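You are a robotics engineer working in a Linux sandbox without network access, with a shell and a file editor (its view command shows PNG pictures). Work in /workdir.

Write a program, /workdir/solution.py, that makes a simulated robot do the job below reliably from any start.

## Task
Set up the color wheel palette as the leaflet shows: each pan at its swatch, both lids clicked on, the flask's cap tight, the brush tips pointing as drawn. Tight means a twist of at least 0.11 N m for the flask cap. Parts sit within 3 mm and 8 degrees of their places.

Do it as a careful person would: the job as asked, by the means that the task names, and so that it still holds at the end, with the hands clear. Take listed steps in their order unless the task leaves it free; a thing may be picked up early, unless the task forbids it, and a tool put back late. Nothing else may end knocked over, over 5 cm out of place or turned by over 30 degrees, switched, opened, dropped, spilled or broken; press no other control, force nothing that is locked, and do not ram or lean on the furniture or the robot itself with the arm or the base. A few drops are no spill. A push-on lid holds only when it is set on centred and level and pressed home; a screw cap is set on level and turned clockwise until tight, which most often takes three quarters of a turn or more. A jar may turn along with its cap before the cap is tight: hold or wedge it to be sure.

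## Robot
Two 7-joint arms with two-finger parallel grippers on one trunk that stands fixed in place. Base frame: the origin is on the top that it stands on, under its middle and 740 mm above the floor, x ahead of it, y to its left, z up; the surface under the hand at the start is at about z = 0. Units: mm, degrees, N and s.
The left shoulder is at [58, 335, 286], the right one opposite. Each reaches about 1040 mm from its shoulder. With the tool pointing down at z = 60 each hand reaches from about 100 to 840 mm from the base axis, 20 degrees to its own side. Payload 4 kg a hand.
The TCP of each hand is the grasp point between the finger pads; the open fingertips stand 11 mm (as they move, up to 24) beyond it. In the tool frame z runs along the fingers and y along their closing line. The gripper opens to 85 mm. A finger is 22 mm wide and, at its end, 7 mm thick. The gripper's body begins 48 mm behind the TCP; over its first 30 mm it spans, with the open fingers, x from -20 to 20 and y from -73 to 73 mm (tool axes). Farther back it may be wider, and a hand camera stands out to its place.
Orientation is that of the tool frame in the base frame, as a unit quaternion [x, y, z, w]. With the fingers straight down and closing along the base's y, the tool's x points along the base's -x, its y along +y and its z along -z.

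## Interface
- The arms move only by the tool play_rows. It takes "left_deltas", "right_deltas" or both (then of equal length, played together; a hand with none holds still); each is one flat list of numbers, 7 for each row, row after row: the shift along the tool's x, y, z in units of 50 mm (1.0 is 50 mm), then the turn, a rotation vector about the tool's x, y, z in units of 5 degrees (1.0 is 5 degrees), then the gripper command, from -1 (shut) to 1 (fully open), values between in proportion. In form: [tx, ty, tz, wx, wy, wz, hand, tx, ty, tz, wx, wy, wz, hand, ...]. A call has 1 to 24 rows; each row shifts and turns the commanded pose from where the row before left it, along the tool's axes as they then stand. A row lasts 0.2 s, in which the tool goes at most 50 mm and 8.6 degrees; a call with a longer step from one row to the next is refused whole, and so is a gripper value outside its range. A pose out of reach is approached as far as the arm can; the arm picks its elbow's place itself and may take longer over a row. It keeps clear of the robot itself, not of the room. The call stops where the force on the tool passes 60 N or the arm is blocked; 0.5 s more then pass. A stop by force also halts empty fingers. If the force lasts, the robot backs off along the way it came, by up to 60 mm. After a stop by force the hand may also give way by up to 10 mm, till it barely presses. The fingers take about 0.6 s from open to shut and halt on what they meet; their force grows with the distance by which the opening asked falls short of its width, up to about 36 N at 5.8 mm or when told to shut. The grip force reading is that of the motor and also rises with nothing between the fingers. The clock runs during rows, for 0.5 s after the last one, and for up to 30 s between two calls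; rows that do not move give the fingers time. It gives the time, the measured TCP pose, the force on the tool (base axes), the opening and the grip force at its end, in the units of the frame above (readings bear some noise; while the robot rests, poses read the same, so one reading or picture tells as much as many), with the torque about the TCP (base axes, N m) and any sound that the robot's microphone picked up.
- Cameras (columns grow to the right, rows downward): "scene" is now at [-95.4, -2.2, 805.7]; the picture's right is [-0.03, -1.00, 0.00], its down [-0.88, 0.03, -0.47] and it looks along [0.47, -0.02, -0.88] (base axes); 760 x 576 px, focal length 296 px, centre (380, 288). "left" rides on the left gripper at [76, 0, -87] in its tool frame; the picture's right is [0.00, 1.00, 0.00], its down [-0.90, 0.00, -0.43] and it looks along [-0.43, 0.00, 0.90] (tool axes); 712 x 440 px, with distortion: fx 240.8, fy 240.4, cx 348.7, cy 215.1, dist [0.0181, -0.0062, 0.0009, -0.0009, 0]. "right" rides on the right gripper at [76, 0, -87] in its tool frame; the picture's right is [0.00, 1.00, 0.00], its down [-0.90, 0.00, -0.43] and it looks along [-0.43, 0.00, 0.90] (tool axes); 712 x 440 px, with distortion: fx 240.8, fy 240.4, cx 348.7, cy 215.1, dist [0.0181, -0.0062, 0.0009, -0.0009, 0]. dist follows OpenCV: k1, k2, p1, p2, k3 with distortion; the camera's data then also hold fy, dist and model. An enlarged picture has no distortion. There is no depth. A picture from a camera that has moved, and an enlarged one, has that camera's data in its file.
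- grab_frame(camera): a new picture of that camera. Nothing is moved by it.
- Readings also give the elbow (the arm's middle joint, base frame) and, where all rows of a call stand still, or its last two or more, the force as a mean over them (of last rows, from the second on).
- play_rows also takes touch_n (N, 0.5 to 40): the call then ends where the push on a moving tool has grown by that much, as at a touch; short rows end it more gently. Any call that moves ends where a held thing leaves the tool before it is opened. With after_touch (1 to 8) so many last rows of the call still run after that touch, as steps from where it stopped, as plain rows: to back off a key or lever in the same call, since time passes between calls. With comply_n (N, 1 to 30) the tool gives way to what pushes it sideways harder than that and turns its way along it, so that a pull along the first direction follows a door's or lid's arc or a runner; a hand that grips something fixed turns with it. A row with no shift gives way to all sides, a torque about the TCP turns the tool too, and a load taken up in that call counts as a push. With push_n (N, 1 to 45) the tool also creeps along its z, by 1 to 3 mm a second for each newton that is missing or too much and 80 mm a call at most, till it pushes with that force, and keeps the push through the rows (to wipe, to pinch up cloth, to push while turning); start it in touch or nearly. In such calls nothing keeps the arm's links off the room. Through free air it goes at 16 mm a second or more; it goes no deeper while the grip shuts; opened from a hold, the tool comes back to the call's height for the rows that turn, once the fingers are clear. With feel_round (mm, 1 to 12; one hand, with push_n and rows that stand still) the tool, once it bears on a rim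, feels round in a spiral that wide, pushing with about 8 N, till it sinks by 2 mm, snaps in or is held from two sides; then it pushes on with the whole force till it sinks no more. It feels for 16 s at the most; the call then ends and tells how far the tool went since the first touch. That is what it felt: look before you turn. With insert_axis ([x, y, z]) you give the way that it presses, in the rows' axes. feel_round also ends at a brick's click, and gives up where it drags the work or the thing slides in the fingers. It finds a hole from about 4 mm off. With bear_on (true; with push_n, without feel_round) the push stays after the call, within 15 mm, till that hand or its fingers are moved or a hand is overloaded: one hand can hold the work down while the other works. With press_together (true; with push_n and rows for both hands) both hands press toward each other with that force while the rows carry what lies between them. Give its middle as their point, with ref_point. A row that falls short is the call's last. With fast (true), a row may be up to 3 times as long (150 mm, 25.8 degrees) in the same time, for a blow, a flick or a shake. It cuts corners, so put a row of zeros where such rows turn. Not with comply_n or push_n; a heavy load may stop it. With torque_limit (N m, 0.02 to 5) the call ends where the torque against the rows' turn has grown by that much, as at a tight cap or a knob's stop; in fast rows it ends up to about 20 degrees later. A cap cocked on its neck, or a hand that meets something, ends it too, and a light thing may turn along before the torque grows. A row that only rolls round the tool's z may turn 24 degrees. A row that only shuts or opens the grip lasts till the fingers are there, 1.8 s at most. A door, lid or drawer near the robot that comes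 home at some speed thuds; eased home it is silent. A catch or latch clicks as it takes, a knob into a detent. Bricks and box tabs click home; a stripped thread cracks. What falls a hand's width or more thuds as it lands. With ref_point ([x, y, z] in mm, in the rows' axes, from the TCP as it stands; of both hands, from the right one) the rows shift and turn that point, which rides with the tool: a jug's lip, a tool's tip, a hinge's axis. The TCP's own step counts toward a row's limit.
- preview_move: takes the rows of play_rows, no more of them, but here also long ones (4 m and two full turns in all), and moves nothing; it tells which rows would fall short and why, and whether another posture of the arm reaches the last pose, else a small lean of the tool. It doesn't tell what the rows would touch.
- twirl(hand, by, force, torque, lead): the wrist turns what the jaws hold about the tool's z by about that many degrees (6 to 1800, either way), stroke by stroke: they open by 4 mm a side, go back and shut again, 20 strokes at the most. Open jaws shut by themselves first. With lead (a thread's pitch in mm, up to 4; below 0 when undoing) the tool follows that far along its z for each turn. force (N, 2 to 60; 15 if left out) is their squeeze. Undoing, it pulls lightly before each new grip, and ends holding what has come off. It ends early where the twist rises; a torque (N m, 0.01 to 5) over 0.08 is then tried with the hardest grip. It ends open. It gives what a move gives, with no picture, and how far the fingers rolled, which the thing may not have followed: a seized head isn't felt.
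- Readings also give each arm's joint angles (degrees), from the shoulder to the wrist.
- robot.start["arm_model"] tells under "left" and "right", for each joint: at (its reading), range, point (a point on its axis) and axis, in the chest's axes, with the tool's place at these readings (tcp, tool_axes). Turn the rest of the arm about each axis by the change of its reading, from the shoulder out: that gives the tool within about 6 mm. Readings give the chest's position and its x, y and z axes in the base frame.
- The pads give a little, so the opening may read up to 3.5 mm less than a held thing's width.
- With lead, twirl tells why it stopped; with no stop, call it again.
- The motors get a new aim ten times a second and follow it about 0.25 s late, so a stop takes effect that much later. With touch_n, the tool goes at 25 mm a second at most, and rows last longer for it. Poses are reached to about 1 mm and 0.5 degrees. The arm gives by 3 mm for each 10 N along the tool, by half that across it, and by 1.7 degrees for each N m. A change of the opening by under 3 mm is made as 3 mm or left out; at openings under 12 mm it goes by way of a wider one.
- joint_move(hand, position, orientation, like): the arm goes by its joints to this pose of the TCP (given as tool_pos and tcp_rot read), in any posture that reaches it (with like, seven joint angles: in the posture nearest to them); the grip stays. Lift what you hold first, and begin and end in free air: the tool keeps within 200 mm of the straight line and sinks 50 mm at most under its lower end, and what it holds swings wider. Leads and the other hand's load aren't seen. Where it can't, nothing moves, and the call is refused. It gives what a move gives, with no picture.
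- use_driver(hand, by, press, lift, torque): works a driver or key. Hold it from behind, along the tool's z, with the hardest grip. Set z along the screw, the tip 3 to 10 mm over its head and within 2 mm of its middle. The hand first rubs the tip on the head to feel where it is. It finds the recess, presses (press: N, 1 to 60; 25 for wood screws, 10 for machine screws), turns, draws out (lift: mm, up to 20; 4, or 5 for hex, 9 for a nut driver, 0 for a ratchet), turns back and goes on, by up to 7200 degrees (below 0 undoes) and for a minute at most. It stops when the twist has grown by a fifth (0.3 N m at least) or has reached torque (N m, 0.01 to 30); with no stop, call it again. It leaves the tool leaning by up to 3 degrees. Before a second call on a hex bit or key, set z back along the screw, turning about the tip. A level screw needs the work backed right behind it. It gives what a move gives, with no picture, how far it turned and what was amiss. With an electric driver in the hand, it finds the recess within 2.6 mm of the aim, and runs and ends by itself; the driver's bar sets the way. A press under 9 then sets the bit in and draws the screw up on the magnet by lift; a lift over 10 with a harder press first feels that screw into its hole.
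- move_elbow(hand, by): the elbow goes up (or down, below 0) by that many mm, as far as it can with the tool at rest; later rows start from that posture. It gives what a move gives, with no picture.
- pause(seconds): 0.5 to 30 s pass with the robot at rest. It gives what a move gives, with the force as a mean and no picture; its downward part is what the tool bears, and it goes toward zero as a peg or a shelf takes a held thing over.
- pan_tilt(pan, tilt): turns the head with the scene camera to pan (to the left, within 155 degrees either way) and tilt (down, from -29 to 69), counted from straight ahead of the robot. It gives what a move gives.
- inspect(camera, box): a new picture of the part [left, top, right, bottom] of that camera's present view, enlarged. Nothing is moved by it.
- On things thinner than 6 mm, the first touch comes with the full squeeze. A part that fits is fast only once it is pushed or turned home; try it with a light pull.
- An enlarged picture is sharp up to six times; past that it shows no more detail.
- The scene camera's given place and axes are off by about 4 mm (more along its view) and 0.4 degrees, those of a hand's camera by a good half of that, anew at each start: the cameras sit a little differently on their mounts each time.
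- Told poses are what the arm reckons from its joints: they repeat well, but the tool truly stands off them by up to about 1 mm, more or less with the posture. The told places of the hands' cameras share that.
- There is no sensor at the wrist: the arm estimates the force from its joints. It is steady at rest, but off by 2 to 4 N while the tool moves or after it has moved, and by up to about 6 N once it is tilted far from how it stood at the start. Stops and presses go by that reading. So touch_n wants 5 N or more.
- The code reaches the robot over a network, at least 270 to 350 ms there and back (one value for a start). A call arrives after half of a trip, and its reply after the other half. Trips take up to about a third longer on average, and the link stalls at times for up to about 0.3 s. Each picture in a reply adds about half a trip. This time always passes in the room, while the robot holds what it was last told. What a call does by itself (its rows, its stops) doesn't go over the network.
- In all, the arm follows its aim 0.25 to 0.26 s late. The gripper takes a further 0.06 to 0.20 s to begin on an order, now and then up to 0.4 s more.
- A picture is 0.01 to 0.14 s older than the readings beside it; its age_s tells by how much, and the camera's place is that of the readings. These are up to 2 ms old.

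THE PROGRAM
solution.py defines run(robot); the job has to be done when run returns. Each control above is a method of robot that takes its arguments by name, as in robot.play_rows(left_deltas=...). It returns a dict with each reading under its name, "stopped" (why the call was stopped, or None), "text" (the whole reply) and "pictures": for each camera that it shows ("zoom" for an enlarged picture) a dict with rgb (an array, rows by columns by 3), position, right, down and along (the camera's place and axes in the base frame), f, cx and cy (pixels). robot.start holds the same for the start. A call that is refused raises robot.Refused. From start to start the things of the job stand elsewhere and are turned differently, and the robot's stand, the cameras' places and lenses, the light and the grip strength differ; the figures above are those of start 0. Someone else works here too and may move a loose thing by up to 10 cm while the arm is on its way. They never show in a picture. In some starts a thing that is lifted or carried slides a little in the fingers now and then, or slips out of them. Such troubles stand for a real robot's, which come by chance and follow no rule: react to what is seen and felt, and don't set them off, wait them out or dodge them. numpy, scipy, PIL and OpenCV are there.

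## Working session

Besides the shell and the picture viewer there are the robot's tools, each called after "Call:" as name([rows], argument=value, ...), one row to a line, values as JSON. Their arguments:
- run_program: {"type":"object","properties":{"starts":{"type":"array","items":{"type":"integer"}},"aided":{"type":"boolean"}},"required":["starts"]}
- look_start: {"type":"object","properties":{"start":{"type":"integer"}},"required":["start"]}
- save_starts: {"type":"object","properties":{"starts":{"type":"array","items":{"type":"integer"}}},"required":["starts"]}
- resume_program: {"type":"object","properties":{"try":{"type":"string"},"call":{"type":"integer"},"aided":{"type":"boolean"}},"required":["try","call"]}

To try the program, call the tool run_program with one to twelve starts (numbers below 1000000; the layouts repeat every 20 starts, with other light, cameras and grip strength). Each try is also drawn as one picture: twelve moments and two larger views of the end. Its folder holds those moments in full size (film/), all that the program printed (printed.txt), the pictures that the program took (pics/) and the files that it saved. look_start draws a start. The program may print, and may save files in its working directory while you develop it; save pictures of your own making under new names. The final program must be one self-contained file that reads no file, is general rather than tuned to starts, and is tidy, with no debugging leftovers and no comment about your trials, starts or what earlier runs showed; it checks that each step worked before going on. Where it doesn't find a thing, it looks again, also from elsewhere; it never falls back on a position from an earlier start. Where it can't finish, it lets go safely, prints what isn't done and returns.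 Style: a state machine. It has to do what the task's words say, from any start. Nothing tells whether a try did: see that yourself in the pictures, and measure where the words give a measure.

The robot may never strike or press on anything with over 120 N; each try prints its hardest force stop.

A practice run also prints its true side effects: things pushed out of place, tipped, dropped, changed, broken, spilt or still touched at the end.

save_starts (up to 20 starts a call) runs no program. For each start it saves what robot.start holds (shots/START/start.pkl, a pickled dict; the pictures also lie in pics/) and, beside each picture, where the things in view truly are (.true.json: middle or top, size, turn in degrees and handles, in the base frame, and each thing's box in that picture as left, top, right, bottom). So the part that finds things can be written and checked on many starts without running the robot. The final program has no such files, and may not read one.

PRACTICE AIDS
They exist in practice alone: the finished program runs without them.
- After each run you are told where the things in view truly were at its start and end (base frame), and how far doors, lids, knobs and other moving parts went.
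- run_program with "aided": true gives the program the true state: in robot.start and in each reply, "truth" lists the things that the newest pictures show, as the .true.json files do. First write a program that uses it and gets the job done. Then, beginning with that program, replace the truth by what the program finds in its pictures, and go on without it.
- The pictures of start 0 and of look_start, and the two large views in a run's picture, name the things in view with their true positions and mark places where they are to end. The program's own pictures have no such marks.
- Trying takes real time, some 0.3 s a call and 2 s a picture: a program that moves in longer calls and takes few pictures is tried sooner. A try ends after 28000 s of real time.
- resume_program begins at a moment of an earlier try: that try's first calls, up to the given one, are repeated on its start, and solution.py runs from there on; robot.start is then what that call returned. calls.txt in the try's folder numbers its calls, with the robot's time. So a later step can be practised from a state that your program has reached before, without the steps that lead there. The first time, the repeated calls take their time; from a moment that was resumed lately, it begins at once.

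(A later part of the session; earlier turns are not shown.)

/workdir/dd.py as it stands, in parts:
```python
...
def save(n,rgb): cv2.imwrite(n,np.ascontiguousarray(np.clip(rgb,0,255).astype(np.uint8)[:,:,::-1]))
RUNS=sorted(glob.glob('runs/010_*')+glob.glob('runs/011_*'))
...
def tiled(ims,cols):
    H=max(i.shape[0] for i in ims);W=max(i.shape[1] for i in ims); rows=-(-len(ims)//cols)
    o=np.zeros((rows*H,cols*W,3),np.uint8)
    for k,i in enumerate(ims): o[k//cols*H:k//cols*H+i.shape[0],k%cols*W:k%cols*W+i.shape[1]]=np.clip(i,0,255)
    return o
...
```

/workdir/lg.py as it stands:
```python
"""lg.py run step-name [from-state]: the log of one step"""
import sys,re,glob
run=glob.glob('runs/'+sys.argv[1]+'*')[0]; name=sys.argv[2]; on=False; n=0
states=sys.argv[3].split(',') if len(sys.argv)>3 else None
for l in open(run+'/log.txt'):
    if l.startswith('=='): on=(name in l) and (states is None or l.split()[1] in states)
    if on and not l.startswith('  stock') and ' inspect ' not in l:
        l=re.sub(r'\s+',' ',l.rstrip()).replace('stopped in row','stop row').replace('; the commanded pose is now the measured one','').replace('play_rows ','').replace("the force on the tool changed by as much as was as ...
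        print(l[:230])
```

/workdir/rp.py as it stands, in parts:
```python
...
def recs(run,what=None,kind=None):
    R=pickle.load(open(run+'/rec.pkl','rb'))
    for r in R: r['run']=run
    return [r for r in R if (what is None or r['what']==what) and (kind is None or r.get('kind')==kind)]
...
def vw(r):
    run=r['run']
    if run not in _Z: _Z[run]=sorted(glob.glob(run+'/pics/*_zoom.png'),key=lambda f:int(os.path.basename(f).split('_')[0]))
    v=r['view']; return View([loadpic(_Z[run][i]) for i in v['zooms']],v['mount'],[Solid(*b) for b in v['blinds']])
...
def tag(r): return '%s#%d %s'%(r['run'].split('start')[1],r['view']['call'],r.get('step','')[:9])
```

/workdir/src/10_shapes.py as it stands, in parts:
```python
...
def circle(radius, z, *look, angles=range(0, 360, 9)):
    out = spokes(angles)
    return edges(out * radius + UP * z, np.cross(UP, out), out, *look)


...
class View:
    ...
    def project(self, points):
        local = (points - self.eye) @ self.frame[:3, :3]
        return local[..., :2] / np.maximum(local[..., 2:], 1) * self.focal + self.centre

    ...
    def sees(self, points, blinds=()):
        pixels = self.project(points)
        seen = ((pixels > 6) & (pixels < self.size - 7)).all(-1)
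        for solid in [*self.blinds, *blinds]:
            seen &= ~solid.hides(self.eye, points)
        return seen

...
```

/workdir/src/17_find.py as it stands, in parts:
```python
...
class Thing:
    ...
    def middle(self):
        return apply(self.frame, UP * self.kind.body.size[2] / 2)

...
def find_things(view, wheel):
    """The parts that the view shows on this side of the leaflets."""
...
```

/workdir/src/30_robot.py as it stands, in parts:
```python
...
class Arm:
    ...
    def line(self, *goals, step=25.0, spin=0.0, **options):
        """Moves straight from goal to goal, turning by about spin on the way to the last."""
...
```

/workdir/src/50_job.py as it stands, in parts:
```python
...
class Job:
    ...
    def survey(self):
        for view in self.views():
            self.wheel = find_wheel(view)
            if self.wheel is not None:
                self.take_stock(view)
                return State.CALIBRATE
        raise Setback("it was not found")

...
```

View /workdir/v/d5.png

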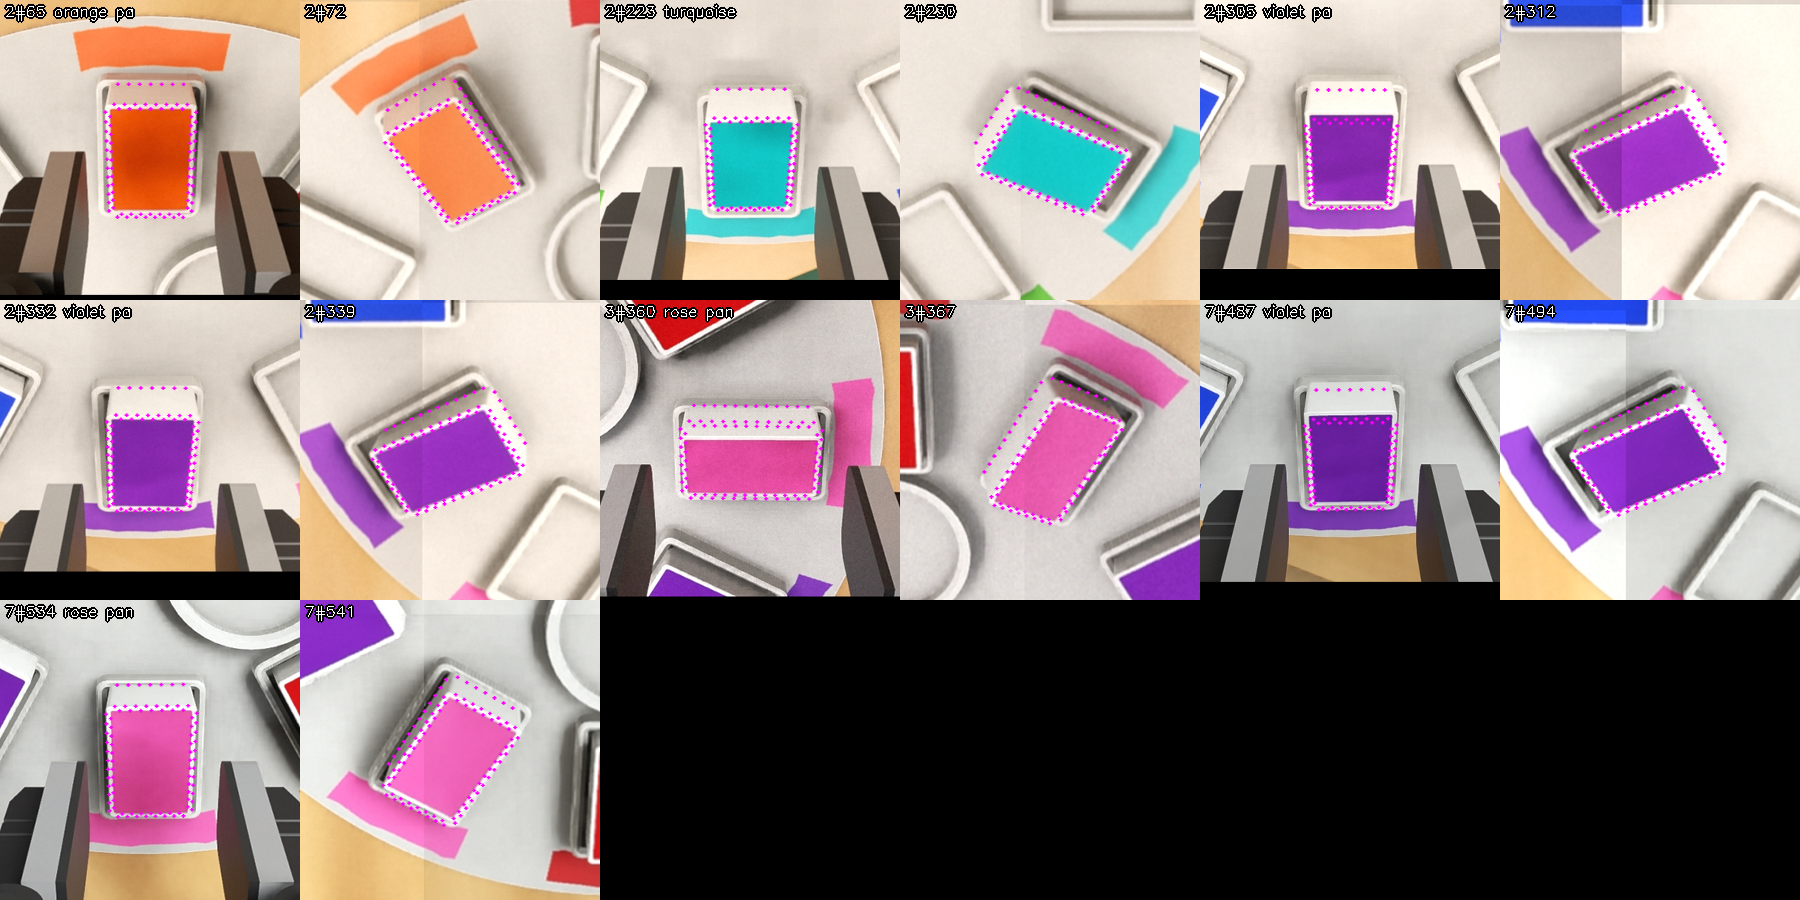

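```bash
cd /workdir; for r in 1 2 3 4 5 7; do grep -B12 -E "SETBACK GRASP" runs/013_start$r/log.txt | grep -E "^  plan|^  near|SETBACK|== GRASP" | sed -e 's/  */ /g' | cut -c1-170 | sed "s/^/$r /"; done
```

```text
1  plan left thing [189.49 292.31 6.1 ] yaw 4.3 tilt 0.0 agr 1.00 odd 0.26 vs turquoise [ 0.5 -1.7 -0.4] lean -20 w 20/34 spin -34 h 49 q [-50. 36. -79. 126. 26. 67. -50.]
1  plan left thing [189.49 292.31 6.1 ] yaw 4.3 tilt 0.0 agr 1.00 odd 0.26 vs turquoise [ 0.5 -1.7 -0.4] lean -20 w 20/34 spin -34 h 49 q [-50. 36. -79. 126. 26. 67. -50.]
1 == GRASP turquoise pan (real 212 cpu 24)
1 !! SETBACK GRASP it is no longer there
2  plan right thing [386.11 -4.71 24.81] yaw 122.1 tilt 4.7 agr 0.91 odd 0.01 vs orange who [ 0.7 1.5 -0.7] lean -0 w 20/28 spin -2 h 49 q [ 12. 44. -64. 98. 47. 68. 33.]
2  plan right thing [386.11 -4.71 24.81] yaw 122.1 tilt 4.7 agr 0.91 odd 0.01 vs orange who [ 0.7 1.5 -0.7] lean -0 w 20/28 spin -2 h 49 q [ 12. 44. -64. 98. 47. 68. 33.]
2 == GRASP orange pan (real 89 cpu 16)
2  near [386.27 -7.32 26.46] yaw 120.7 tilt 14.1 agr 0.92 odd 0.12 moved [ 0.2 -2.6 1.6] 10.8 vs orange who [ 0.6 -0.2 0.8]
2 !! SETBACK GRASP it looks different from close by
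2  plan right thing [268.57 27.55 21.01] yaw 28.0 tilt 9.1 agr 0.93 odd 0.10 vs violet who [ 0.7 -2.6 -4.6] lean 10 w 20/28 spin 2 h 49 q [ 23. 42. -64. 100. 41. 68. 108.]
2 == GRASP violet pan (real 370 cpu 72)
2  near [269.43 30.27 24.8 ] yaw 28.1 tilt 13.3 agr 0.99 odd 0.11 moved [0.9 2.7 3.8] 4.7 vs violet who [ 1.3 -0.2 -0.8]
2 !! SETBACK GRASP stopped in row 1 (right hand): the held thing left the tool; the commanded pose is now the measured one
2  plan left thing [269.43 30.27 24.8 ] yaw 28.1 tilt 13.3 agr 0.99 odd 0.11 vs violet who [4.3 0.8 1.2] lean -0 w 20/34 spin 2 h 49 q [ 26. 35. -66. 115. 49. 66. 35.]
2  plan left thing [269.43 30.27 24.8 ] yaw 28.1 tilt 13.3 agr 0.99 odd 0.11 vs violet who [4.3 0.8 1.2] lean -0 w 20/34 spin 2 h 49 q [ 26. 35. -66. 115. 49. 66. 35.]
2 == GRASP violet pan (real 392 cpu 77)
2  near [264.39 28.83 23.38] yaw 29.9 tilt 0.0 agr 1.00 odd 0.09 moved [-5. -1.4 -1.4] 13.4 vs violet who [ 0.4 -0.2 -0.1]
2 !! SETBACK GRASP it looks different from close by
2  plan left thing [359.53 244.18 5.37] yaw 177.6 tilt 17.8 agr 0.92 odd 0.10 vs rose whole [-2.9 -0.4 -1.4] lean -0 w 20/34 spin 62 h 54 q [-33. 46. -65. 100. 29. 75. 141.
2  plan left thing [359.53 244.18 5.37] yaw 177.6 tilt 17.8 agr 0.92 odd 0.10 vs rose whole [-2.9 -0.4 -1.4] lean -0 w 20/34 spin 62 h 54 q [-33. 46. -65. 100. 29. 75. 141.
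2 == GRASP rose pan (real 433 cpu 84)
2  near [364.23 244.66 7.33] yaw 179.8 tilt 0.0 agr 1.00 odd 0.10 moved [4.7 0.5 2. ] 18.0 vs rose whole [ 0.2 -0.3 0.8]
2 !! SETBACK GRASP it looks different from close by
2  plan left thing [217.99 387.05 -1.51] yaw 133.8 tilt 12.3 agr 0.98 odd 0.07 vs umber whol [ 0.9 2.2 -6.1] lean -10 w 32/46 spin -44 h 49 q [-99. 39. -80. 124. 25. 64. -4
2  plan left thing [217.99 387.05 -1.51] yaw 133.8 tilt 12.3 agr 0.98 odd 0.07 vs umber whol [ 0.9 2.2 -6.1] lean -10 w 32/46 spin -44 h 49 q [-99. 39. -80. 124. 25. 64. -4
2 == GRASP umber pan (real 498 cpu 89)
2 !! SETBACK GRASP it is no longer there
2  plan left thing [313.38 -66.86 28.04] yaw 0.4 tilt 0.4 agr 0.91 odd 0.02 vs red travel [-18.7 1.1 -2. ] lean -0 w 10/18 spin -0 h 67 q [ 22. 46. -63. 93. 44. 69. -96.]
2  plan left thing [313.38 -66.86 28.04] yaw 0.4 tilt 0.4 agr 0.91 odd 0.02 vs red travel [-18.7 1.1 -2. ] lean -0 w 10/18 spin -0 h 67 q [ 22. 46. -63. 93. 44. 69. -96.]
2 == GRASP red brush (real 797 cpu 119)
2  near [306.77 -67.99 27.96] yaw -179.6 tilt 0.0 agr 0.72 odd 0.03 moved [-6.6 -1.1 -0.1] 180.0 
2 !! SETBACK GRASP it looks different from close by
2  plan right thing [306.77 -67.99 27.96] yaw -179.6 tilt 0.0 agr 0.72 odd 0.03 lean -0 w 10/18 spin -180 h 67 q [ -0. 36. -69. 113. 40. 59. 93.]
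2  plan right thing [306.77 -67.99 27.96] yaw -179.6 tilt 0.0 agr 0.72 odd 0.03 lean -0 w 10/18 spin -180 h 67 q [ -0. 36. -69. 113. 40. 59. 93.]
2 == GRASP red brush (real 815 cpu 124)
2  near [313.43 -68.24 28.09] yaw 0.3 tilt 0.0 agr 0.81 odd 0.01 moved [ 6.7 -0.3 0.1] 179.9 vs red travel [-18.6 -0.2 -1.9]
2 !! SETBACK GRASP it looks different from close by
3  plan left thing [314.16 244.82 6.79] yaw 179.6 tilt 0.0 agr 1.00 odd 0.02 vs rose whole [ 0.2 -0.2 0.3] lean -0 w 20/34 spin 60 h 49 q [-43. 31. -83. 128. 38. 55. 117.]
3  plan left thing [314.16 244.82 6.79] yaw 179.6 tilt 0.0 agr 1.00 odd 0.02 vs rose whole [ 0.2 -0.2 0.3] lean -0 w 20/34 spin 60 h 49 q [-43. 31. -83. 128. 38. 55. 117.]
3 == GRASP rose pan (real 316 cpu 36)
3 !! SETBACK GRASP it is no longer there
3  plan right thing [ 244.94 -319.77 0.08] yaw 41.7 tilt 0.0 agr 0.80 odd 0.02 lean -20 w 42/56 spin -12 h 67 q [-28. 36. -72. 120. 34. 74. -22.]
3 == GRASP right cup's lid (real 543 cpu 71)
3  near [ 245.35 -320.24 -0.16] yaw 40.8 tilt 0.1 agr 0.81 odd 0.00 moved [ 0.4 -0.5 -0.2] 0.1 
3 !! SETBACK GRASP the fingers did not close on it
3  plan right thing [ 237.12 -325.91 1.7 ] yaw 42.2 tilt 0.0 agr 1.00 odd 0.01 lean -20 w 42/56 spin -12 h 67 q [-47. 38. -72. 118. 29. 72. -40.]
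3 == GRASP right cup's lid (real 553 cpu 71)
3  near [ 237.2 -324.65 0.17] yaw 41.3 tilt 0.1 agr 0.94 odd 0.02 moved [ 0.1 1.3 -1.5] 0.1 
3 !! SETBACK GRASP the fingers did not close on it
3  plan right thing [ 439.05 -184.93 11.12] yaw -90.3 tilt 0.0 agr 0.82 odd 0.03 lean -0 w 10/24 spin 90 h 67 q [-22. 41. -68. 105. 43. 64. 28.]
3  plan right thing [ 439.05 -184.93 11.12] yaw -90.3 tilt 0.0 agr 0.82 odd 0.03 lean -0 w 10/24 spin 90 h 67 q [-22. 41. -68. 105. 43. 64. 28.]
3 == GRASP green brush (real 676 cpu 76)
3  near [ 435.93 -190.62 11.92] yaw -90.2 tilt 0.0 agr 0.81 odd 0.19 moved [-3.1 -5.7 0.8] 0.1 
3 !! SETBACK GRASP it looks different from close by
4  plan left thing [419.5 195.56 2.57] yaw 174.2 tilt 0.0 agr 0.89 odd 0.04 vs scarlet wh [-6.5 0.6 -3.9] lean -0 w 20/34 spin 96 h 49 q [-24. 39. -69. 109. 42. 62. 123.]
4  plan left thing [427.48 195.1 4.54] yaw 173.8 tilt 3.1 agr 1.00 odd 0.04 vs scarlet wh [ 1.2 0.1 -2. ] lean -0 w 20/34 spin 96 h 49 q [-26. 38. -70. 112. 44. 59. 121.]
4 == GRASP scarlet pan (real 35 cpu 9)
4 !! SETBACK GRASP it is no longer there
4  plan left thing [429.28 301.48 1.25] yaw -0.4 tilt 4.3 agr 0.99 odd 0.07 vs gray whole [ 3. 2.1 -5.3] lean -0 w 20/34 spin 60 h 49 q [-39. 36. -71. 115. 45. 60. 126.]
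4  plan left thing [429.28 301.48 1.25] yaw -0.4 tilt 4.3 agr 0.99 odd 0.07 vs gray whole [ 3. 2.1 -5.3] lean -0 w 20/34 spin 60 h 49 q [-39. 36. -71. 115. 45. 60. 126.]
4 == GRASP gray pan (real 202 cpu 25)
4  near [425.99 299.22 7.03] yaw 0.2 tilt 0.1 agr 0.94 odd 0.20 moved [-3.3 -2.3 5.8] 4.4 vs gray whole [-0. 0.2 0.5]
4 !! SETBACK GRASP it looks different from close by
4  plan left thing [257.44 334.01 3.97] yaw 177.7 tilt 27.4 agr 0.91 odd 0.01 vs umber whol [ 2.5 -0.5 -0.1] lean -0 w 20/34 spin -88 h 49 q [-101. 43. -80. 125. 20. 59. 10
4  plan left thing [257.44 334.01 3.97] yaw 177.7 tilt 27.4 agr 0.91 odd 0.01 vs umber whol [ 2.5 -0.5 -0.1] lean -0 w 20/34 spin -88 h 49 q [-101. 43. -80. 125. 20. 59. 10
4 == GRASP umber pan (real 231 cpu 28)
4  near [257.04 334.62 4.69] yaw 177.8 tilt 27.4 agr 0.91 odd 0.00 moved [-0.4 0.6 0.7] 0.1 vs umber whol [2.1 0.2 0.6]
4 !! SETBACK GRASP the fingers did not close on it
5  plan left thing [419.78 77.8 4.01] yaw 102.1 tilt 3.3 agr 0.99 odd 0.01 vs scarlet wh [ 1.5 -0.1 -2.5] lean -20 w 20/28 spin -12 h 49 q [ 29. 45. -34. 78. 32. 83. 9.]
5  plan left thing [419.78 77.8 4.01] yaw 102.1 tilt 3.3 agr 0.99 odd 0.01 vs scarlet wh [ 1.5 -0.1 -2.5] lean -20 w 20/28 spin -12 h 49 q [ 29. 45. -34. 78. 32. 83. 9.]
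5 == GRASP scarlet pan (real 49 cpu 12)
5 !! SETBACK GRASP it is no longer there
5  plan right thing [ 296.66 -154.47 21. ] yaw 60.3 tilt 0.0 agr 1.00 odd 0.04 vs rose whole [ 1.7 1.5 -4.5] lean -0 w 20/28 spin -0 h 49 q [-19. 29. -76. 124. 36. 54. -17.
5  plan right thing [ 296.66 -154.47 21. ] yaw 60.3 tilt 0.0 agr 1.00 odd 0.04 vs rose whole [ 1.7 1.5 -4.5] lean -0 w 20/28 spin -0 h 49 q [-19. 29. -76. 124. 36. 54. -17.
5 == GRASP rose pan (real 297 cpu 38)
5  near [ 295.27 -156.74 25.63] yaw 60.3 tilt 11.7 agr 0.95 odd 0.30 moved [-1.4 -2.3 4.6] 11.7 vs rose whole [0.9 0.2 0. ]
5 !! SETBACK GRASP it looks different from close by
5  plan left thing [429.56 202.13 0.67] yaw -0.2 tilt 4.1 agr 0.99 odd 0.09 vs gray whole [ 3.3 2.8 -5.8] lean -0 w 20/34 spin 60 h 49 q [-21. 39. -69. 110. 46. 64. 113.]
5  plan left thing [429.56 202.13 0.67] yaw -0.2 tilt 4.1 agr 0.99 odd 0.09 vs gray whole [ 3.3 2.8 -5.8] lean -0 w 20/34 spin 60 h 49 q [-21. 39. -69. 110. 46. 64. 113.]
5 == GRASP gray pan (real 355 cpu 45)
5  near [425.35 198.87 6.63] yaw 0.4 tilt 0.1 agr 0.93 odd 0.27 moved [-4.2 -3.3 6. ] 4.1 vs gray whole [-0.7 -0.1 0.1]
5 !! SETBACK GRASP it looks different from close by
5  plan right thing [ 203. -324.86 5.78] yaw 126.8 tilt 18.6 agr 0.87 odd 0.20 vs dipper cup [-1.8 -3.9 0.2] lean 40 w 36/50 spin -67 h 49 q [-44. 35. -73. 124. 27. 70. 139
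5  plan right thing [ 199.58 -320.39 2.89] yaw 113.9 tilt 2.9 agr 0.76 odd 0.17 vs dipper cup [-2. 0.3 -2.1] lean 30 w 36/50 spin -24 h 49 q [-50. 41. -69. 117. 25. 75. 140
5 == GRASP left cup (real 454 cpu 55)
5  near [ 202.74 -319.44 3.09] yaw 113.7 tilt 12.9 agr 0.87 odd 0.17 moved [3.2 0.9 0.2] 10.0 vs dipper cup [-0.8 0.6 -2.2]
5 !! SETBACK GRASP it looks different from close by
5  plan right thing [ 487.85 -327.83 13.32] yaw 90.0 tilt 0.0 agr 0.99 odd 0.11 lean -0 w 10/24 spin -90 h 67 q [-40. 43. -67. 101. 43. 66. 50.]
5  plan right thing [ 487.85 -327.83 13.32] yaw 90.0 tilt 0.0 agr 0.99 odd 0.11 lean -0 w 10/24 spin -90 h 67 q [-40. 43. -67. 101. 43. 66. 50.]
5 == GRASP green brush (real 640 cpu 66)
5  near [ 485.52 -335.03 12.66] yaw 89.8 tilt 0.0 agr 0.76 odd 0.28 moved [-2.3 -7.2 -0.7] 0.2 vs green trav [ 0.5 21. -5.3]
5 !! SETBACK GRASP it looks different from close by
5  plan right thing [ 485.52 -335.03 12.66] yaw 89.8 tilt 0.0 agr 0.76 odd 0.28 vs green trav [ 0.5 21. -5.3] lean -0 w 10/24 spin -90 h 67 q [-41. 43. -67. 102. 43. 66. 50
5  plan right thing [ 485.52 -335.03 12.66] yaw 89.8 tilt 0.0 agr 0.76 odd 0.28 vs green trav [ 0.5 21. -5.3] lean -0 w 10/24 spin -90 h 67 q [-41. 43. -67. 102. 43. 66. 50
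5 == GRASP green brush (real 647 cpu 67)
5  near [ 485.73 -335.87 13.63] yaw -90.1 tilt 4.5 agr 0.99 odd 0.22 moved [ 0.2 -0.8 1. ] 180.0 vs green trav [ 0.7 20.5 -4.4]
5 !! SETBACK GRASP it looks different from close by
7  plan left thing [281.24 443.49 -2.2 ] yaw 116.8 tilt 7.8 agr 0.88 odd 0.15 vs violet who [ 0.2 4.2 -5.8] lean -0 w 20/34 spin -267 h 49 q [ -99. 36. -86. 127. 34. 57. -1
7  plan left thing [281.24 443.49 -2.2 ] yaw 116.8 tilt 7.8 agr 0.88 odd 0.15 vs violet who [ 0.2 4.2 -5.8] lean -0 w 20/34 spin -267 h 49 q [ -99. 36. -86. 127. 34. 57. -1
7 == GRASP violet pan (real 440 cpu 44)
7  near [277.76 444.34 3.83] yaw 114.9 tilt 2.8 agr 0.71 odd 0.19 moved [-3.5 0.8 6. ] 9.2 vs violet who [-3. 4.3 0.3]
7 !! SETBACK GRASP it looks different from close by
7  plan left thing [277.76 444.34 3.83] yaw 114.9 tilt 2.8 agr 0.71 odd 0.19 vs violet who [-3. 4.3 0.3] lean -10 w 20/34 spin 95 h 49 q [-65. 28. -77. 128. 41. 63. 28.]
7  plan left thing [277.76 444.34 3.83] yaw 114.9 tilt 2.8 agr 0.71 odd 0.19 vs violet who [-3. 4.3 0.3] lean -10 w 20/34 spin 95 h 49 q [-65. 28. -77. 128. 41. 63. 28.]
7 == GRASP violet pan (real 453 cpu 47)
7  near [279.96 439.93 4.67] yaw 114.2 tilt 15.5 agr 0.82 odd 0.26 moved [ 2.2 -4.4 0.8] 16.7 vs violet who [-1.2 1.4 1. ]
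7 !! SETBACK GRASP it looks different from close by
7  plan left thing [297. 49.89 24.42] yaw 60.1 tilt 9.9 agr 0.99 odd 0.03 vs rose whole [-0.7 0.2 -1.2] lean -0 w 20/34 spin -0 h 49 q [ 18. 37. -66. 110. 46. 67. 16.]
7  plan left thing [297. 49.89 24.42] yaw 60.1 tilt 9.9 agr 0.99 odd 0.03 vs rose whole [-0.7 0.2 -1.2] lean -0 w 20/34 spin -0 h 49 q [ 18. 37. -66. 110. 46. 67. 16.]
7 == GRASP rose pan (real 534 cpu 68)
7  near [296.34 48.18 26.54] yaw 59.8 tilt 5.7 agr 0.89 odd 0.02 moved [-0.7 -1.7 2.1] 4.7 vs rose whole [-0.9 -1.3 1. ]
7 !! SETBACK GRASP the fingers did not close on it
```

```bash
cd /workdir; python lg.py 013_start3 "right cup's lid" GRASP,APPROACH,RECOVER | head -60; python lg.py 013_start4 "umber" GRASP,RECOVER | head -30;  python lg.py 013_start7 "rose" GRASP,RECOVER | sed -n 8,40p
```

```text
== APPROACH right cup's lid (real 539 cpu 70)
 plan right thing [ 243.98 -320.23 0.19] yaw 151.9 tilt 0.0 agr 0.87 odd 0.03 lean -20 w 42/56 spin -2 h 67 q [-25. 35. -73. 122. 35. 74. -17.]
 #539 r n2 p[288.9, 120.5, 159.2] F[1.3, -3.2, -2.3] w56.0 t867
 #540 r n1 p[288.9, 120.6, 158.9] F[1.3, -3.2, -2.3] w85.2 t868
 #541 joint_move r n0 p[279.6, -274.8, 164.2] F[1.8, -0.7, -0.4] w85.2 t873
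 plan right thing [ 244.94 -319.77 0.08] yaw 41.7 tilt 0.0 agr 0.80 odd 0.02 lean -20 w 42/56 spin -12 h 67 q [-28. 36. -72. 120. 34. 74. -22.]
== GRASP right cup's lid (real 543 cpu 71)
 #543 r n7 p[256.6, -309.4, 47.8] F[0.7, -1.7, 0.0] w56.0 t876
 near [ 245.35 -320.24 -0.16] yaw 40.8 tilt 0.1 agr 0.81 odd 0.00 moved [ 0.4 -0.5 -0.2] 0.1
 #545 r n1 p[253.9, -311.7, 37.6] F[1.1, -0.9, 0.3] w56.0 t878
 #546 r n4 {'touch_n': 7.0} p[251.6, -315.0, 27.8] F[2.2, 1.4, 5.6] w56.8 t880
 #547 r n1 p[250.4, -312.2, 32.0] F[-1.4, 5.3, 20.1] w31.6 t882
!! SETBACK GRASP the fingers did not close on it
== RECOVER right cup's lid (real 546 cpu 71)
 #548 r n1 p[250.7, -311.1, 34.2] F[1.8, -2.3, 0.9] w38.8 t884
 #549 r n4 p[251.5, -315.3, 152.1] F[1.5, 0.0, -1.0] w38.8 t886
 #550 r n1 p[251.8, -315.2, 152.3] F[1.8, 0.5, -1.4] w85.2 t887
== APPROACH right cup's lid (real 551 cpu 71)
 plan right thing [ 237.12 -325.91 1.7 ] yaw 42.2 tilt 0.0 agr 1.00 odd 0.01 lean -20 w 42/56 spin -12 h 67 q [-47. 38. -72. 118. 29. 72. -40.]
 #556 joint_move r n0 p[294.3, -323.8, 164.4] F[2.0, -0.9, 0.6] w85.2 t896
 plan right thing [ 237.12 -325.91 1.7 ] yaw 42.2 tilt 0.0 agr 1.00 odd 0.01 lean -20 w 42/56 spin -12 h 67 q [-47. 38. -72. 118. 29. 72. -40.]
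== GRASP right cup's lid (real 553 cpu 71)
 #558 r n6 p[252.4, -324.7, 49.0] F[2.3, -2.0, 0.5] w56.4 t899
 near [ 237.2 -324.65 0.17] yaw 41.3 tilt 0.1 agr 0.94 odd 0.02 moved [ 0.1 1.3 -1.5] 0.1
 #560 r n1 p[249.1, -324.5, 37.1] F[2.8, -0.9, -1.3] w56.4 t900
 #561 r n4 {'touch_n': 7.0} p[245.8, -324.1, 28.0] F[1.7, -1.2, 2.1] w56.4 t902 stop row 4 (right hand): TOUCH
 #562 r n1 p[246.3, -324.1, 28.0] F[1.3, 0.1, -0.1] w56.4 t903
 #563 r n1 p[251.0, -323.1, 36.5] F[8.6, 1.3, 23.4] w5.2 t906
!! SETBACK GRASP the fingers did not close on it
== RECOVER right cup's lid (real 557 cpu 72)
 #564 r n1 p[250.7, -323.4, 37.0] F[2.9, -1.1, -0.5] w12.0 t908
 #565 r n4 p[247.1, -323.8, 153.9] F[2.9, -0.6, -1.1] w12.0 t910
 #566 r n1 p[246.5, -323.3, 154.1] F[3.3, 1.0, 0.1] w85.2 t911
== APPROACH right cup's lid (real 562 cpu 72)
 plan right thing [ 235.13 -322.93 1.44] yaw 49.4 tilt 0.0 agr 1.00 odd 0.01 lean -20 w 42/56 spin 10 h 67 q [-65. 38. -75. 121. 25. 67. -57.]
 #572 joint_move r n0 p[284.0, -351.5, 164.2] F[1.0, -1.4, -0.3] w85.2 t919
 plan right thing [ 235.13 -322.93 1.44] yaw 49.4 tilt 0.0 agr 1.00 odd 0.01 lean -20 w 42/56 spin 10 h 67 q [-65. 38. -75. 121. 25. 67. -57.]
== GRASP right cup's lid (real 564 cpu 72)
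 #574 r n6 p[249.2, -331.8, 49.3] F[3.1, -0.7, -0.5] w56.4 t922
 near [ 235.04 -321.76 0.13] yaw 49.3 tilt 0.0 agr 0.93 odd 0.02 moved [-0.1 1.2 -1.3] 0.0
 #576 r n1 p[245.0, -327.6, 38.7] F[2.4, -3.1, -0.7] w56.4 t924
 #577 r n4 {'touch_n': 7.0} p[243.5, -326.3, 27.6] F[2.3, -3.8, 1.1] w56.4 t926 stop row 4 (right hand): TOUCH
 #578 r n1 p[242.4, -326.1, 29.0] F[2.7, -2.1, -0.9] w56.4 t927
 #579 r n1 p[242.5, -326.2, 28.9] F[2.7, -2.1, -0.9] w41.6 t928
== GRASP umber pan (real 231 cpu 28)
 #271 l n6 p[257.4, 359.1, 52.7] F[-0.9, -1.5, 1.1] w34.0 t434
 near [257.04 334.62 4.69] yaw 177.8 tilt 27.4 agr 0.91 odd 0.00 moved [-0.4 0.6 0.7] 0.1 vs umber whol [2.1 0.2 0.6]
 #273 l n1 p[257.8, 356.0, 43.9] F[-2.0, -1.2, 0.3] w34.0 t436
 #274 l n4 {'touch_n': 7.0} p[257.0, 348.8, 33.1] F[-0.7, -0.9, 0.1] w34.0 t437
 #275 l n1 p[257.1, 350.3, 38.5] F[-2.6, 1.7, 19.0] w6.0 t438
!! SETBACK GRASP the fingers did not close on it
== RECOVER umber pan (real 234 cpu 28)
 #276 l n1 p[257.1, 349.9, 38.2] F[-0.3, -1.3, 1.1] w12.7 t440
 #277 l n4 p[257.9, 348.1, 156.0] F[-1.1, -1.7, -0.9] w12.7 t442
 #278 l n1 p[257.4, 348.0, 155.9] F[-0.5, -1.2, -0.1] w85.3 t444
== GRASP umber pan (real 244 cpu 30)
 #286 l n6 p[258.4, 361.4, 53.6] F[-0.9, -0.4, 1.5] w34.0 t459
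 near [255.64 334.39 4.71] yaw 178.2 tilt 28.1 agr 0.99 odd 0.00 moved [-1. -1.5 -0.2] 1.8 vs umber whol [-0.4 1. 0.6]
 #288 l n1 p[255.9, 355.5, 43.1] F[-1.5, -0.4, 0.1] w34.0 t461
 #289 l n4 {'touch_n': 7.0} p[255.9, 348.9, 32.2] F[-1.9, 0.6, 1.3] w34.0 t462
 #290 l n1 p[256.0, 349.0, 32.3] F[-1.8, 0.6, 1.3] w20.0 t464
 #535 l n3 p[296.8, 47.6, 163.7] F[0.1, 3.0, -0.4] w26.8 t882
 #536 l n1 p[296.8, 47.6, 163.4] F[-0.4, 2.5, -0.4] w85.1 t883
== GRASP rose pan (real 534 cpu 68)
 #544 l n4 p[290.0, 44.2, 75.4] F[0.1, 0.3, 1.2] w34.4 t903
 near [296.34 48.18 26.54] yaw 59.8 tilt 5.7 agr 0.89 odd 0.02 moved [-0.7 -1.7 2.1] 4.7 vs rose whole [-0.9 -1.3 1. ]
 #546 l n1 p[294.8, 45.5, 67.7] F[0.9, 2.3, 0.0] w34.4 t906
 #547 l n3 {'touch_n': 7.0} p[295.0, 45.2, 58.2] F[0.2, 1.6, 1.1] w34.4 t908
 #548 l n1 p[291.5, 45.7, 63.2] F[-8.1, 4.9, 12.9] w0.0 t909
!! SETBACK GRASP the fingers did not close on it
== RECOVER rose pan (real 538 cpu 68)
 #549 l n3 p[295.5, 44.3, 117.9] F[0.4, 0.4, -1.0] w0.0 t910 stop row 2 (left hand): the held thing left the tool
!! SETBACK RECOVER stop row 2 (left hand): the held thing left the tool
== RECOVER rose pan (real 538 cpu 68)
 #550 l n2 p[295.3, 44.4, 164.2] F[-0.4, 0.4, -1.3] w0.0 t912
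 #551 l n1 p[295.3, 44.5, 163.7] F[-0.6, 0.5, -1.6] w85.1 t913
== GRASP rose pan (real 551 cpu 72)
 #560 r n5 p[295.6, 46.0, 72.9] F[1.0, 0.6, -0.7] w28.3 t937
 near [295.46 47.17 23.26] yaw 60.0 tilt 0.7 agr 1.00 odd 0.15 moved [-0.8 0.7 -1.2] 0.7 vs rose whole [-1.6 0.1 -0.2]
 #562 r n1 p[296.0, 46.7, 63.3] F[1.0, 0.0, 0.0] w28.3 t939
 #563 r n3 {'touch_n': 7.0} p[294.7, 47.4, 52.4] F[0.0, 0.3, 0.2] w28.3 t940
 #564 r n1 p[295.5, 47.0, 52.8] F[2.0, -0.3, 0.8] w19.9 t942
```

```bash
cd /workdir; python lg.py 013_start7 "umber" | grep -v "wheel \[" | cut -c1-200 | awk 'NR<16 || NR>52' | head -90
```

```text
== APPROACH umber pan (real 652 cpu 79)
 plan left thing [109.11 401.82 2.22] yaw 167.9 tilt 0.0 agr 0.91 odd 0.01 lean 40 w 20/34 spin -78 h 49 q [-44. 49. -69. 117. 31. 89. 145.]
 #689 l n3 p[384.1, 200.6, 163.3] F[1.2, 2.3, 0.0] w26.8 t1135
 #690 l n1 p[384.3, 200.6, 162.9] F[1.2, 2.3, 0.0] w85.1 t1136
 #691 joint_move l n0 p[235.3, 374.8, 164.9] F[0.2, 3.0, -0.4] w85.1 t1150
 plan left thing [109.11 401.82 2.22] yaw 167.9 tilt 0.0 agr 0.91 odd 0.01 vs umber whol [-0.9 0.8 1.7] lean 40 w 20/34 spin -78 h 49 q [-44. 49. -69. 117. 31. 89. 145.]
== GRASP umber pan (real 658 cpu 80)
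 #693 l n6 p[141.0, 395.1, 48.7] F[1.3, 2.7, 2.0] w34.4 t1153
 near [109.81 401.21 1.6 ] yaw 167.9 tilt 0.0 agr 1.00 odd 0.08 moved [ 0.7 -0.6 -0.6] 0.0 vs umber whol [-0.2 0.2 1.1]
 #695 l n1 p[134.4, 396.3, 38.0] F[0.8, 3.9, 0.5] w34.4 t1155
 #696 l n4 {'touch_n': 7.0} p[124.6, 397.8, 27.4] F[-1.2, 3.1, 1.5] w34.4 t1156
 #697 l n1 p[124.6, 397.8, 27.7] F[-1.2, 3.1, 2.3] w19.9 t1158
== CARRY umber pan (real 660 cpu 80)
 #698 l n4 p[124.2, 397.9, 75.2] F[-0.1, 1.4, 0.4] w19.9 t1159
 #699 l n16 p[339.2, 196.1, 74.6] F[0.0, 1.0, -0.1] w19.9 t1163
 #721 l n5 {'touch_n': 9.0} p[340.8, 196.3, 54.1] F[1.0, 1.3, -0.5] w19.9 t1194 stop row 5 (left hand): TOUCH
 down False [-0.64 0.18 3.55] r[ 0.1 -0.1 0. ]
 #722 l n1 p[340.4, 196.7, 57.3] F[0.7, 1.5, -0.9] w19.9 t1196
 held [-5.98 -0.91 29.91] dr [ 0. 0.2 -0. ] d [-0.5 0.13 -0.17] agr 0.84
 off seat [-0.25 0.47 6.67] r[ 0.2 -0.3 0. ]
 #724 l n8 {'touch_n': 7.0} p[341.1, 196.9, 54.1] F[-0.5, 1.1, 0.0] w19.9 t1198 stop row 7 (left hand): TOUCH
 down False [-0.3 -0.23 3.35] r[0.2 0.2 0. ]
 #725 l n5 {'touch_n': 9.0} p[341.1, 196.8, 54.0] F[0.2, 1.1, -0.2] w19.9 t1200 stop row 5 (left hand): TOUCH
 down False [-0.29 -0.27 3.3 ] r[ 0.1 -0. 0. ]
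 #726 l n1 p[341.1, 197.0, 58.0] F[1.2, 0.4, -0.8] w19.9 t1201
!! SETBACK SEAT it does not go into its seat
== RECOVER umber pan (real 689 cpu 80)
 #727 l n2 p[341.4, 197.3, 76.0] F[-1.3, 0.1, 0.1] w19.9 t1203
 #728 l n16 p[125.6, 398.9, 74.6] F[0.5, 1.1, 0.4] w19.9 t1207
 #729 l n19 {'touch_n': 7.0} p[126.0, 399.1, 27.7] F[0.6, 2.0, 1.1] w19.9 t1211 stop row 18 (left hand): TOUCH
 #730 l n1 p[126.0, 399.0, 27.6] F[0.4, 2.1, -0.1] w26.8 t1213
 #731 l n4 p[125.5, 398.4, 158.9] F[2.3, 1.2, -0.7] w26.8 t1215
 #732 l n1 p[126.5, 398.4, 157.5] F[3.2, 3.4, -2.0] w85.1 t1216
== SEARCH umber pan (real 695 cpu 80)
 #733 l n5 p[126.7, 398.6, 206.6] F[1.0, 2.6, 0.5] w85.1 t1218 left hand out of reach, approached as far as the arm can: row 2 (row 2: the arm would meet the robot's body; short by 8.0 mm and 0.0 degr
 #734 joint_move l n0 p[350.1, 500.5, 280.6] F[0.4, 0.6, -0.2] w84.7 t1220
 #735 pan_tilt r n0 p[349.9, -499.8, 280.0] F[-0.4, 0.7, -1.3] w85.1 t1221
 #736 grab_frame scene None
 #743 joint_move l n0 p[242.5, 594.8, 280.3] F[-0.7, 2.9, 0.6] w84.7 t1232
 find_wheel None
 #748 joint_move l n0 p[425.5, 330.6, 280.0] F[1.3, 2.5, -0.5] w84.7 t1238
 #753 joint_move l n0 p[204.1, 253.7, 280.2] F[1.8, 2.5, -0.9] w84.7 t1245
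 #758 joint_move l n0 p[254.2, 92.4, 280.0] F[0.7, 1.7, 0.4] w84.7 t1253
 #763 joint_move l n0 p[349.9, 500.1, 280.6] F[2.2, 2.0, 0.0] w84.7 t1262
 #764 joint_move r n0 p[239.9, -595.7, 280.0] F[1.4, -1.2, -2.6] w85.1 t1265
 find_wheel None
 #769 joint_move r n0 p[424.8, -332.4, 279.9] F[1.2, 0.9, 0.0] w85.1 t1272
 find_wheel None
 #774 joint_move r n0 p[202.8, -254.4, 280.0] F[1.2, -0.9, -1.8] w85.1 t1278
 find_wheel None
 #779 joint_move r n0 p[256.0, -93.1, 280.1] F[0.5, -0.5, 0.6] w85.1 t1285
!! SETBACK SEARCH it was not found
== RECOVER umber pan (real 746 cpu 100)
== SEARCH umber pan (real 746 cpu 100)
 #784 r n2 p[255.6, -92.8, 320.1] F[0.8, 1.2, -0.6] w85.1 t1292
 #785 joint_move r n0 p[349.9, -500.7, 280.1] F[0.5, 0.2, -1.2] w85.1 t1296
 #786 pan_tilt r n0 p[350.1, -500.5, 280.2] F[0.5, 0.1, -1.1] w85.1 t1298
 #787 grab_frame scene None
 #794 joint_move l n0 p[241.9, 595.1, 279.8] F[1.5, 0.6, -0.6] w84.7 t1308
 find_wheel None
 #799 joint_move l n0 p[425.0, 330.9, 280.4] F[-0.4, 1.5, 0.3] w84.7 t1315
 #804 joint_move l n0 p[203.6, 253.2, 279.9] F[0.1, 2.6, 0.4] w84.7 t1322
 #809 joint_move l n0 p[254.1, 92.7, 280.1] F[0.7, 0.4, -0.5] w84.7 t1331
 #814 joint_move l n0 p[350.4, 500.1, 280.3] F[1.9, 1.6, 1.1] w84.7 t1340
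 #815 joint_move r n0 p[240.8, -595.9, 279.7] F[0.6, -0.2, -1.5] w85.1 t1343
 find_wheel None
 #820 joint_move r n0 p[424.8, -332.8, 279.9] F[1.4, 0.4, -1.3] w85.1 t1349
 find_wheel None
 #825 joint_move r n0 p[202.8, -254.4, 279.5] F[1.5, -0.7, -1.3] w85.1 t1355
 find_wheel None
 #830 joint_move r n0 p[256.0, -92.7, 280.0] F[0.2, 0.1, -0.3] w85.1 t1363
!! SETBACK SEARCH it was not found
== RECOVER umber pan (real 799 cpu 122)
== CHOOSE umber pan (real 799 cpu 122)
```

```bash
cd /workdir; cat > d10.py <<'EOF'
from rp import *
R=[r for r in recs('runs/013_start7','stock') if r['view']['call'] in (742,747,752,757)]
ims=[]
p=np.array([110,402,6.])
for r in R:
    v=vw(r); T=find_things(v,r['wheel'])
    print(tag(r),v.sees(p[None]),[(min(t.unlike,key=t.unlike.get),t.middle.round(),round(t.merit,2)) for t in T if t.middle[1]>200])
    im=v.rgb.copy(); cv2.circle(im,tuple(v.project(p).astype(int)),40,(255,0,255),3)
    ims.append(cv2.resize(im,(900,int(900*im.shape[0]/im.shape[1])),interpolation=cv2.INTER_AREA))
save('v/d5.png',tiled(ims,2))
EOF
python d10.py
```

```text
7#742  [ True] [('sap green pan', array([300., 295.,   8.]), np.float64(0.96))]
7#747  [False] []
7#752  [False] [('sap green pan', array([300., 295.,  11.]), np.float64(0.98))]
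7#757  [False] [('sap green pan', array([301., 295.,  10.]), np.float64(0.98))]
```

View /workdir/v/d5.png

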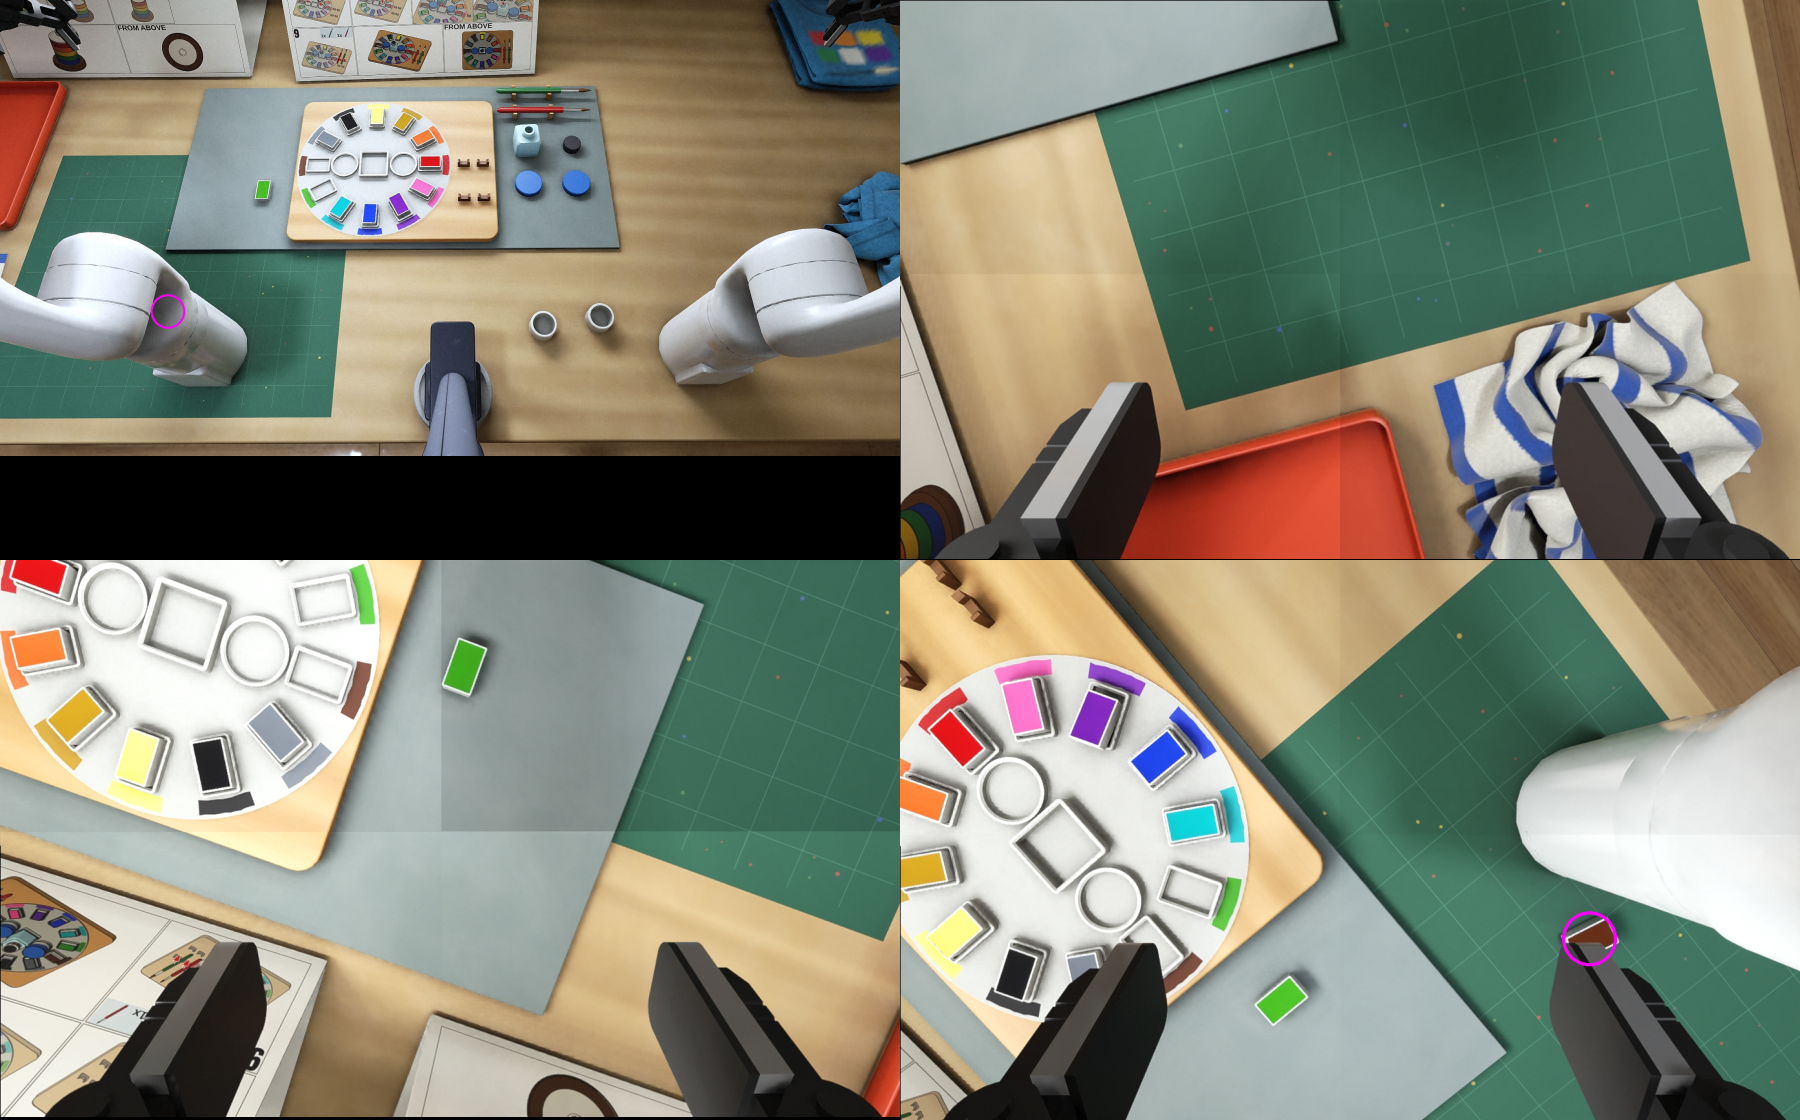

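```bash
cd /workdir; cat > d11.py <<'EOF'
from rp import *
im=np.full((700,1500,3),255,np.uint8)
def px(p): return (int(750-p[1]),int(620-p[0]))
col={'pan':(200,0,0),'cup':(0,0,200),'flask':(0,150,150),'brush':(0,150,0)}
seen=set()
for run in RUNS:
    s=int(run.split('start')[1])
    if s%20 in seen: continue
    seen.add(s%20)
    try: _,T=survey(run)
    except Exception as e: print(run,e); continue
    for t in T:
        k=next((k for k in col if k in t['name']),None)
        if k: cv2.circle(im,px(t['centre']),4,col[k],-1)
        else: print(s,t['name'],t['centre'])
for x in range(0,601,100): cv2.line(im,px((x,-750)),px((x,750)),(200,200,200)); cv2.putText(im,str(x),px((x,740)),0,.5,(0,0,0))
for y in range(-700,701,100): cv2.line(im,px((-80,y)),px((620,y)),(200,200,200)); cv2.putText(im,str(y),px((-60,y)),0,.5,(0,0,0))
for c,r in (((0,0),60),((60,333),48),((60,-333),48)): cv2.circle(im,px(c),r,(0,0,0),2)
save('v/d5.png',im); print(len(seen))
EOF
python d11.py | head -20
```

```text
20
```

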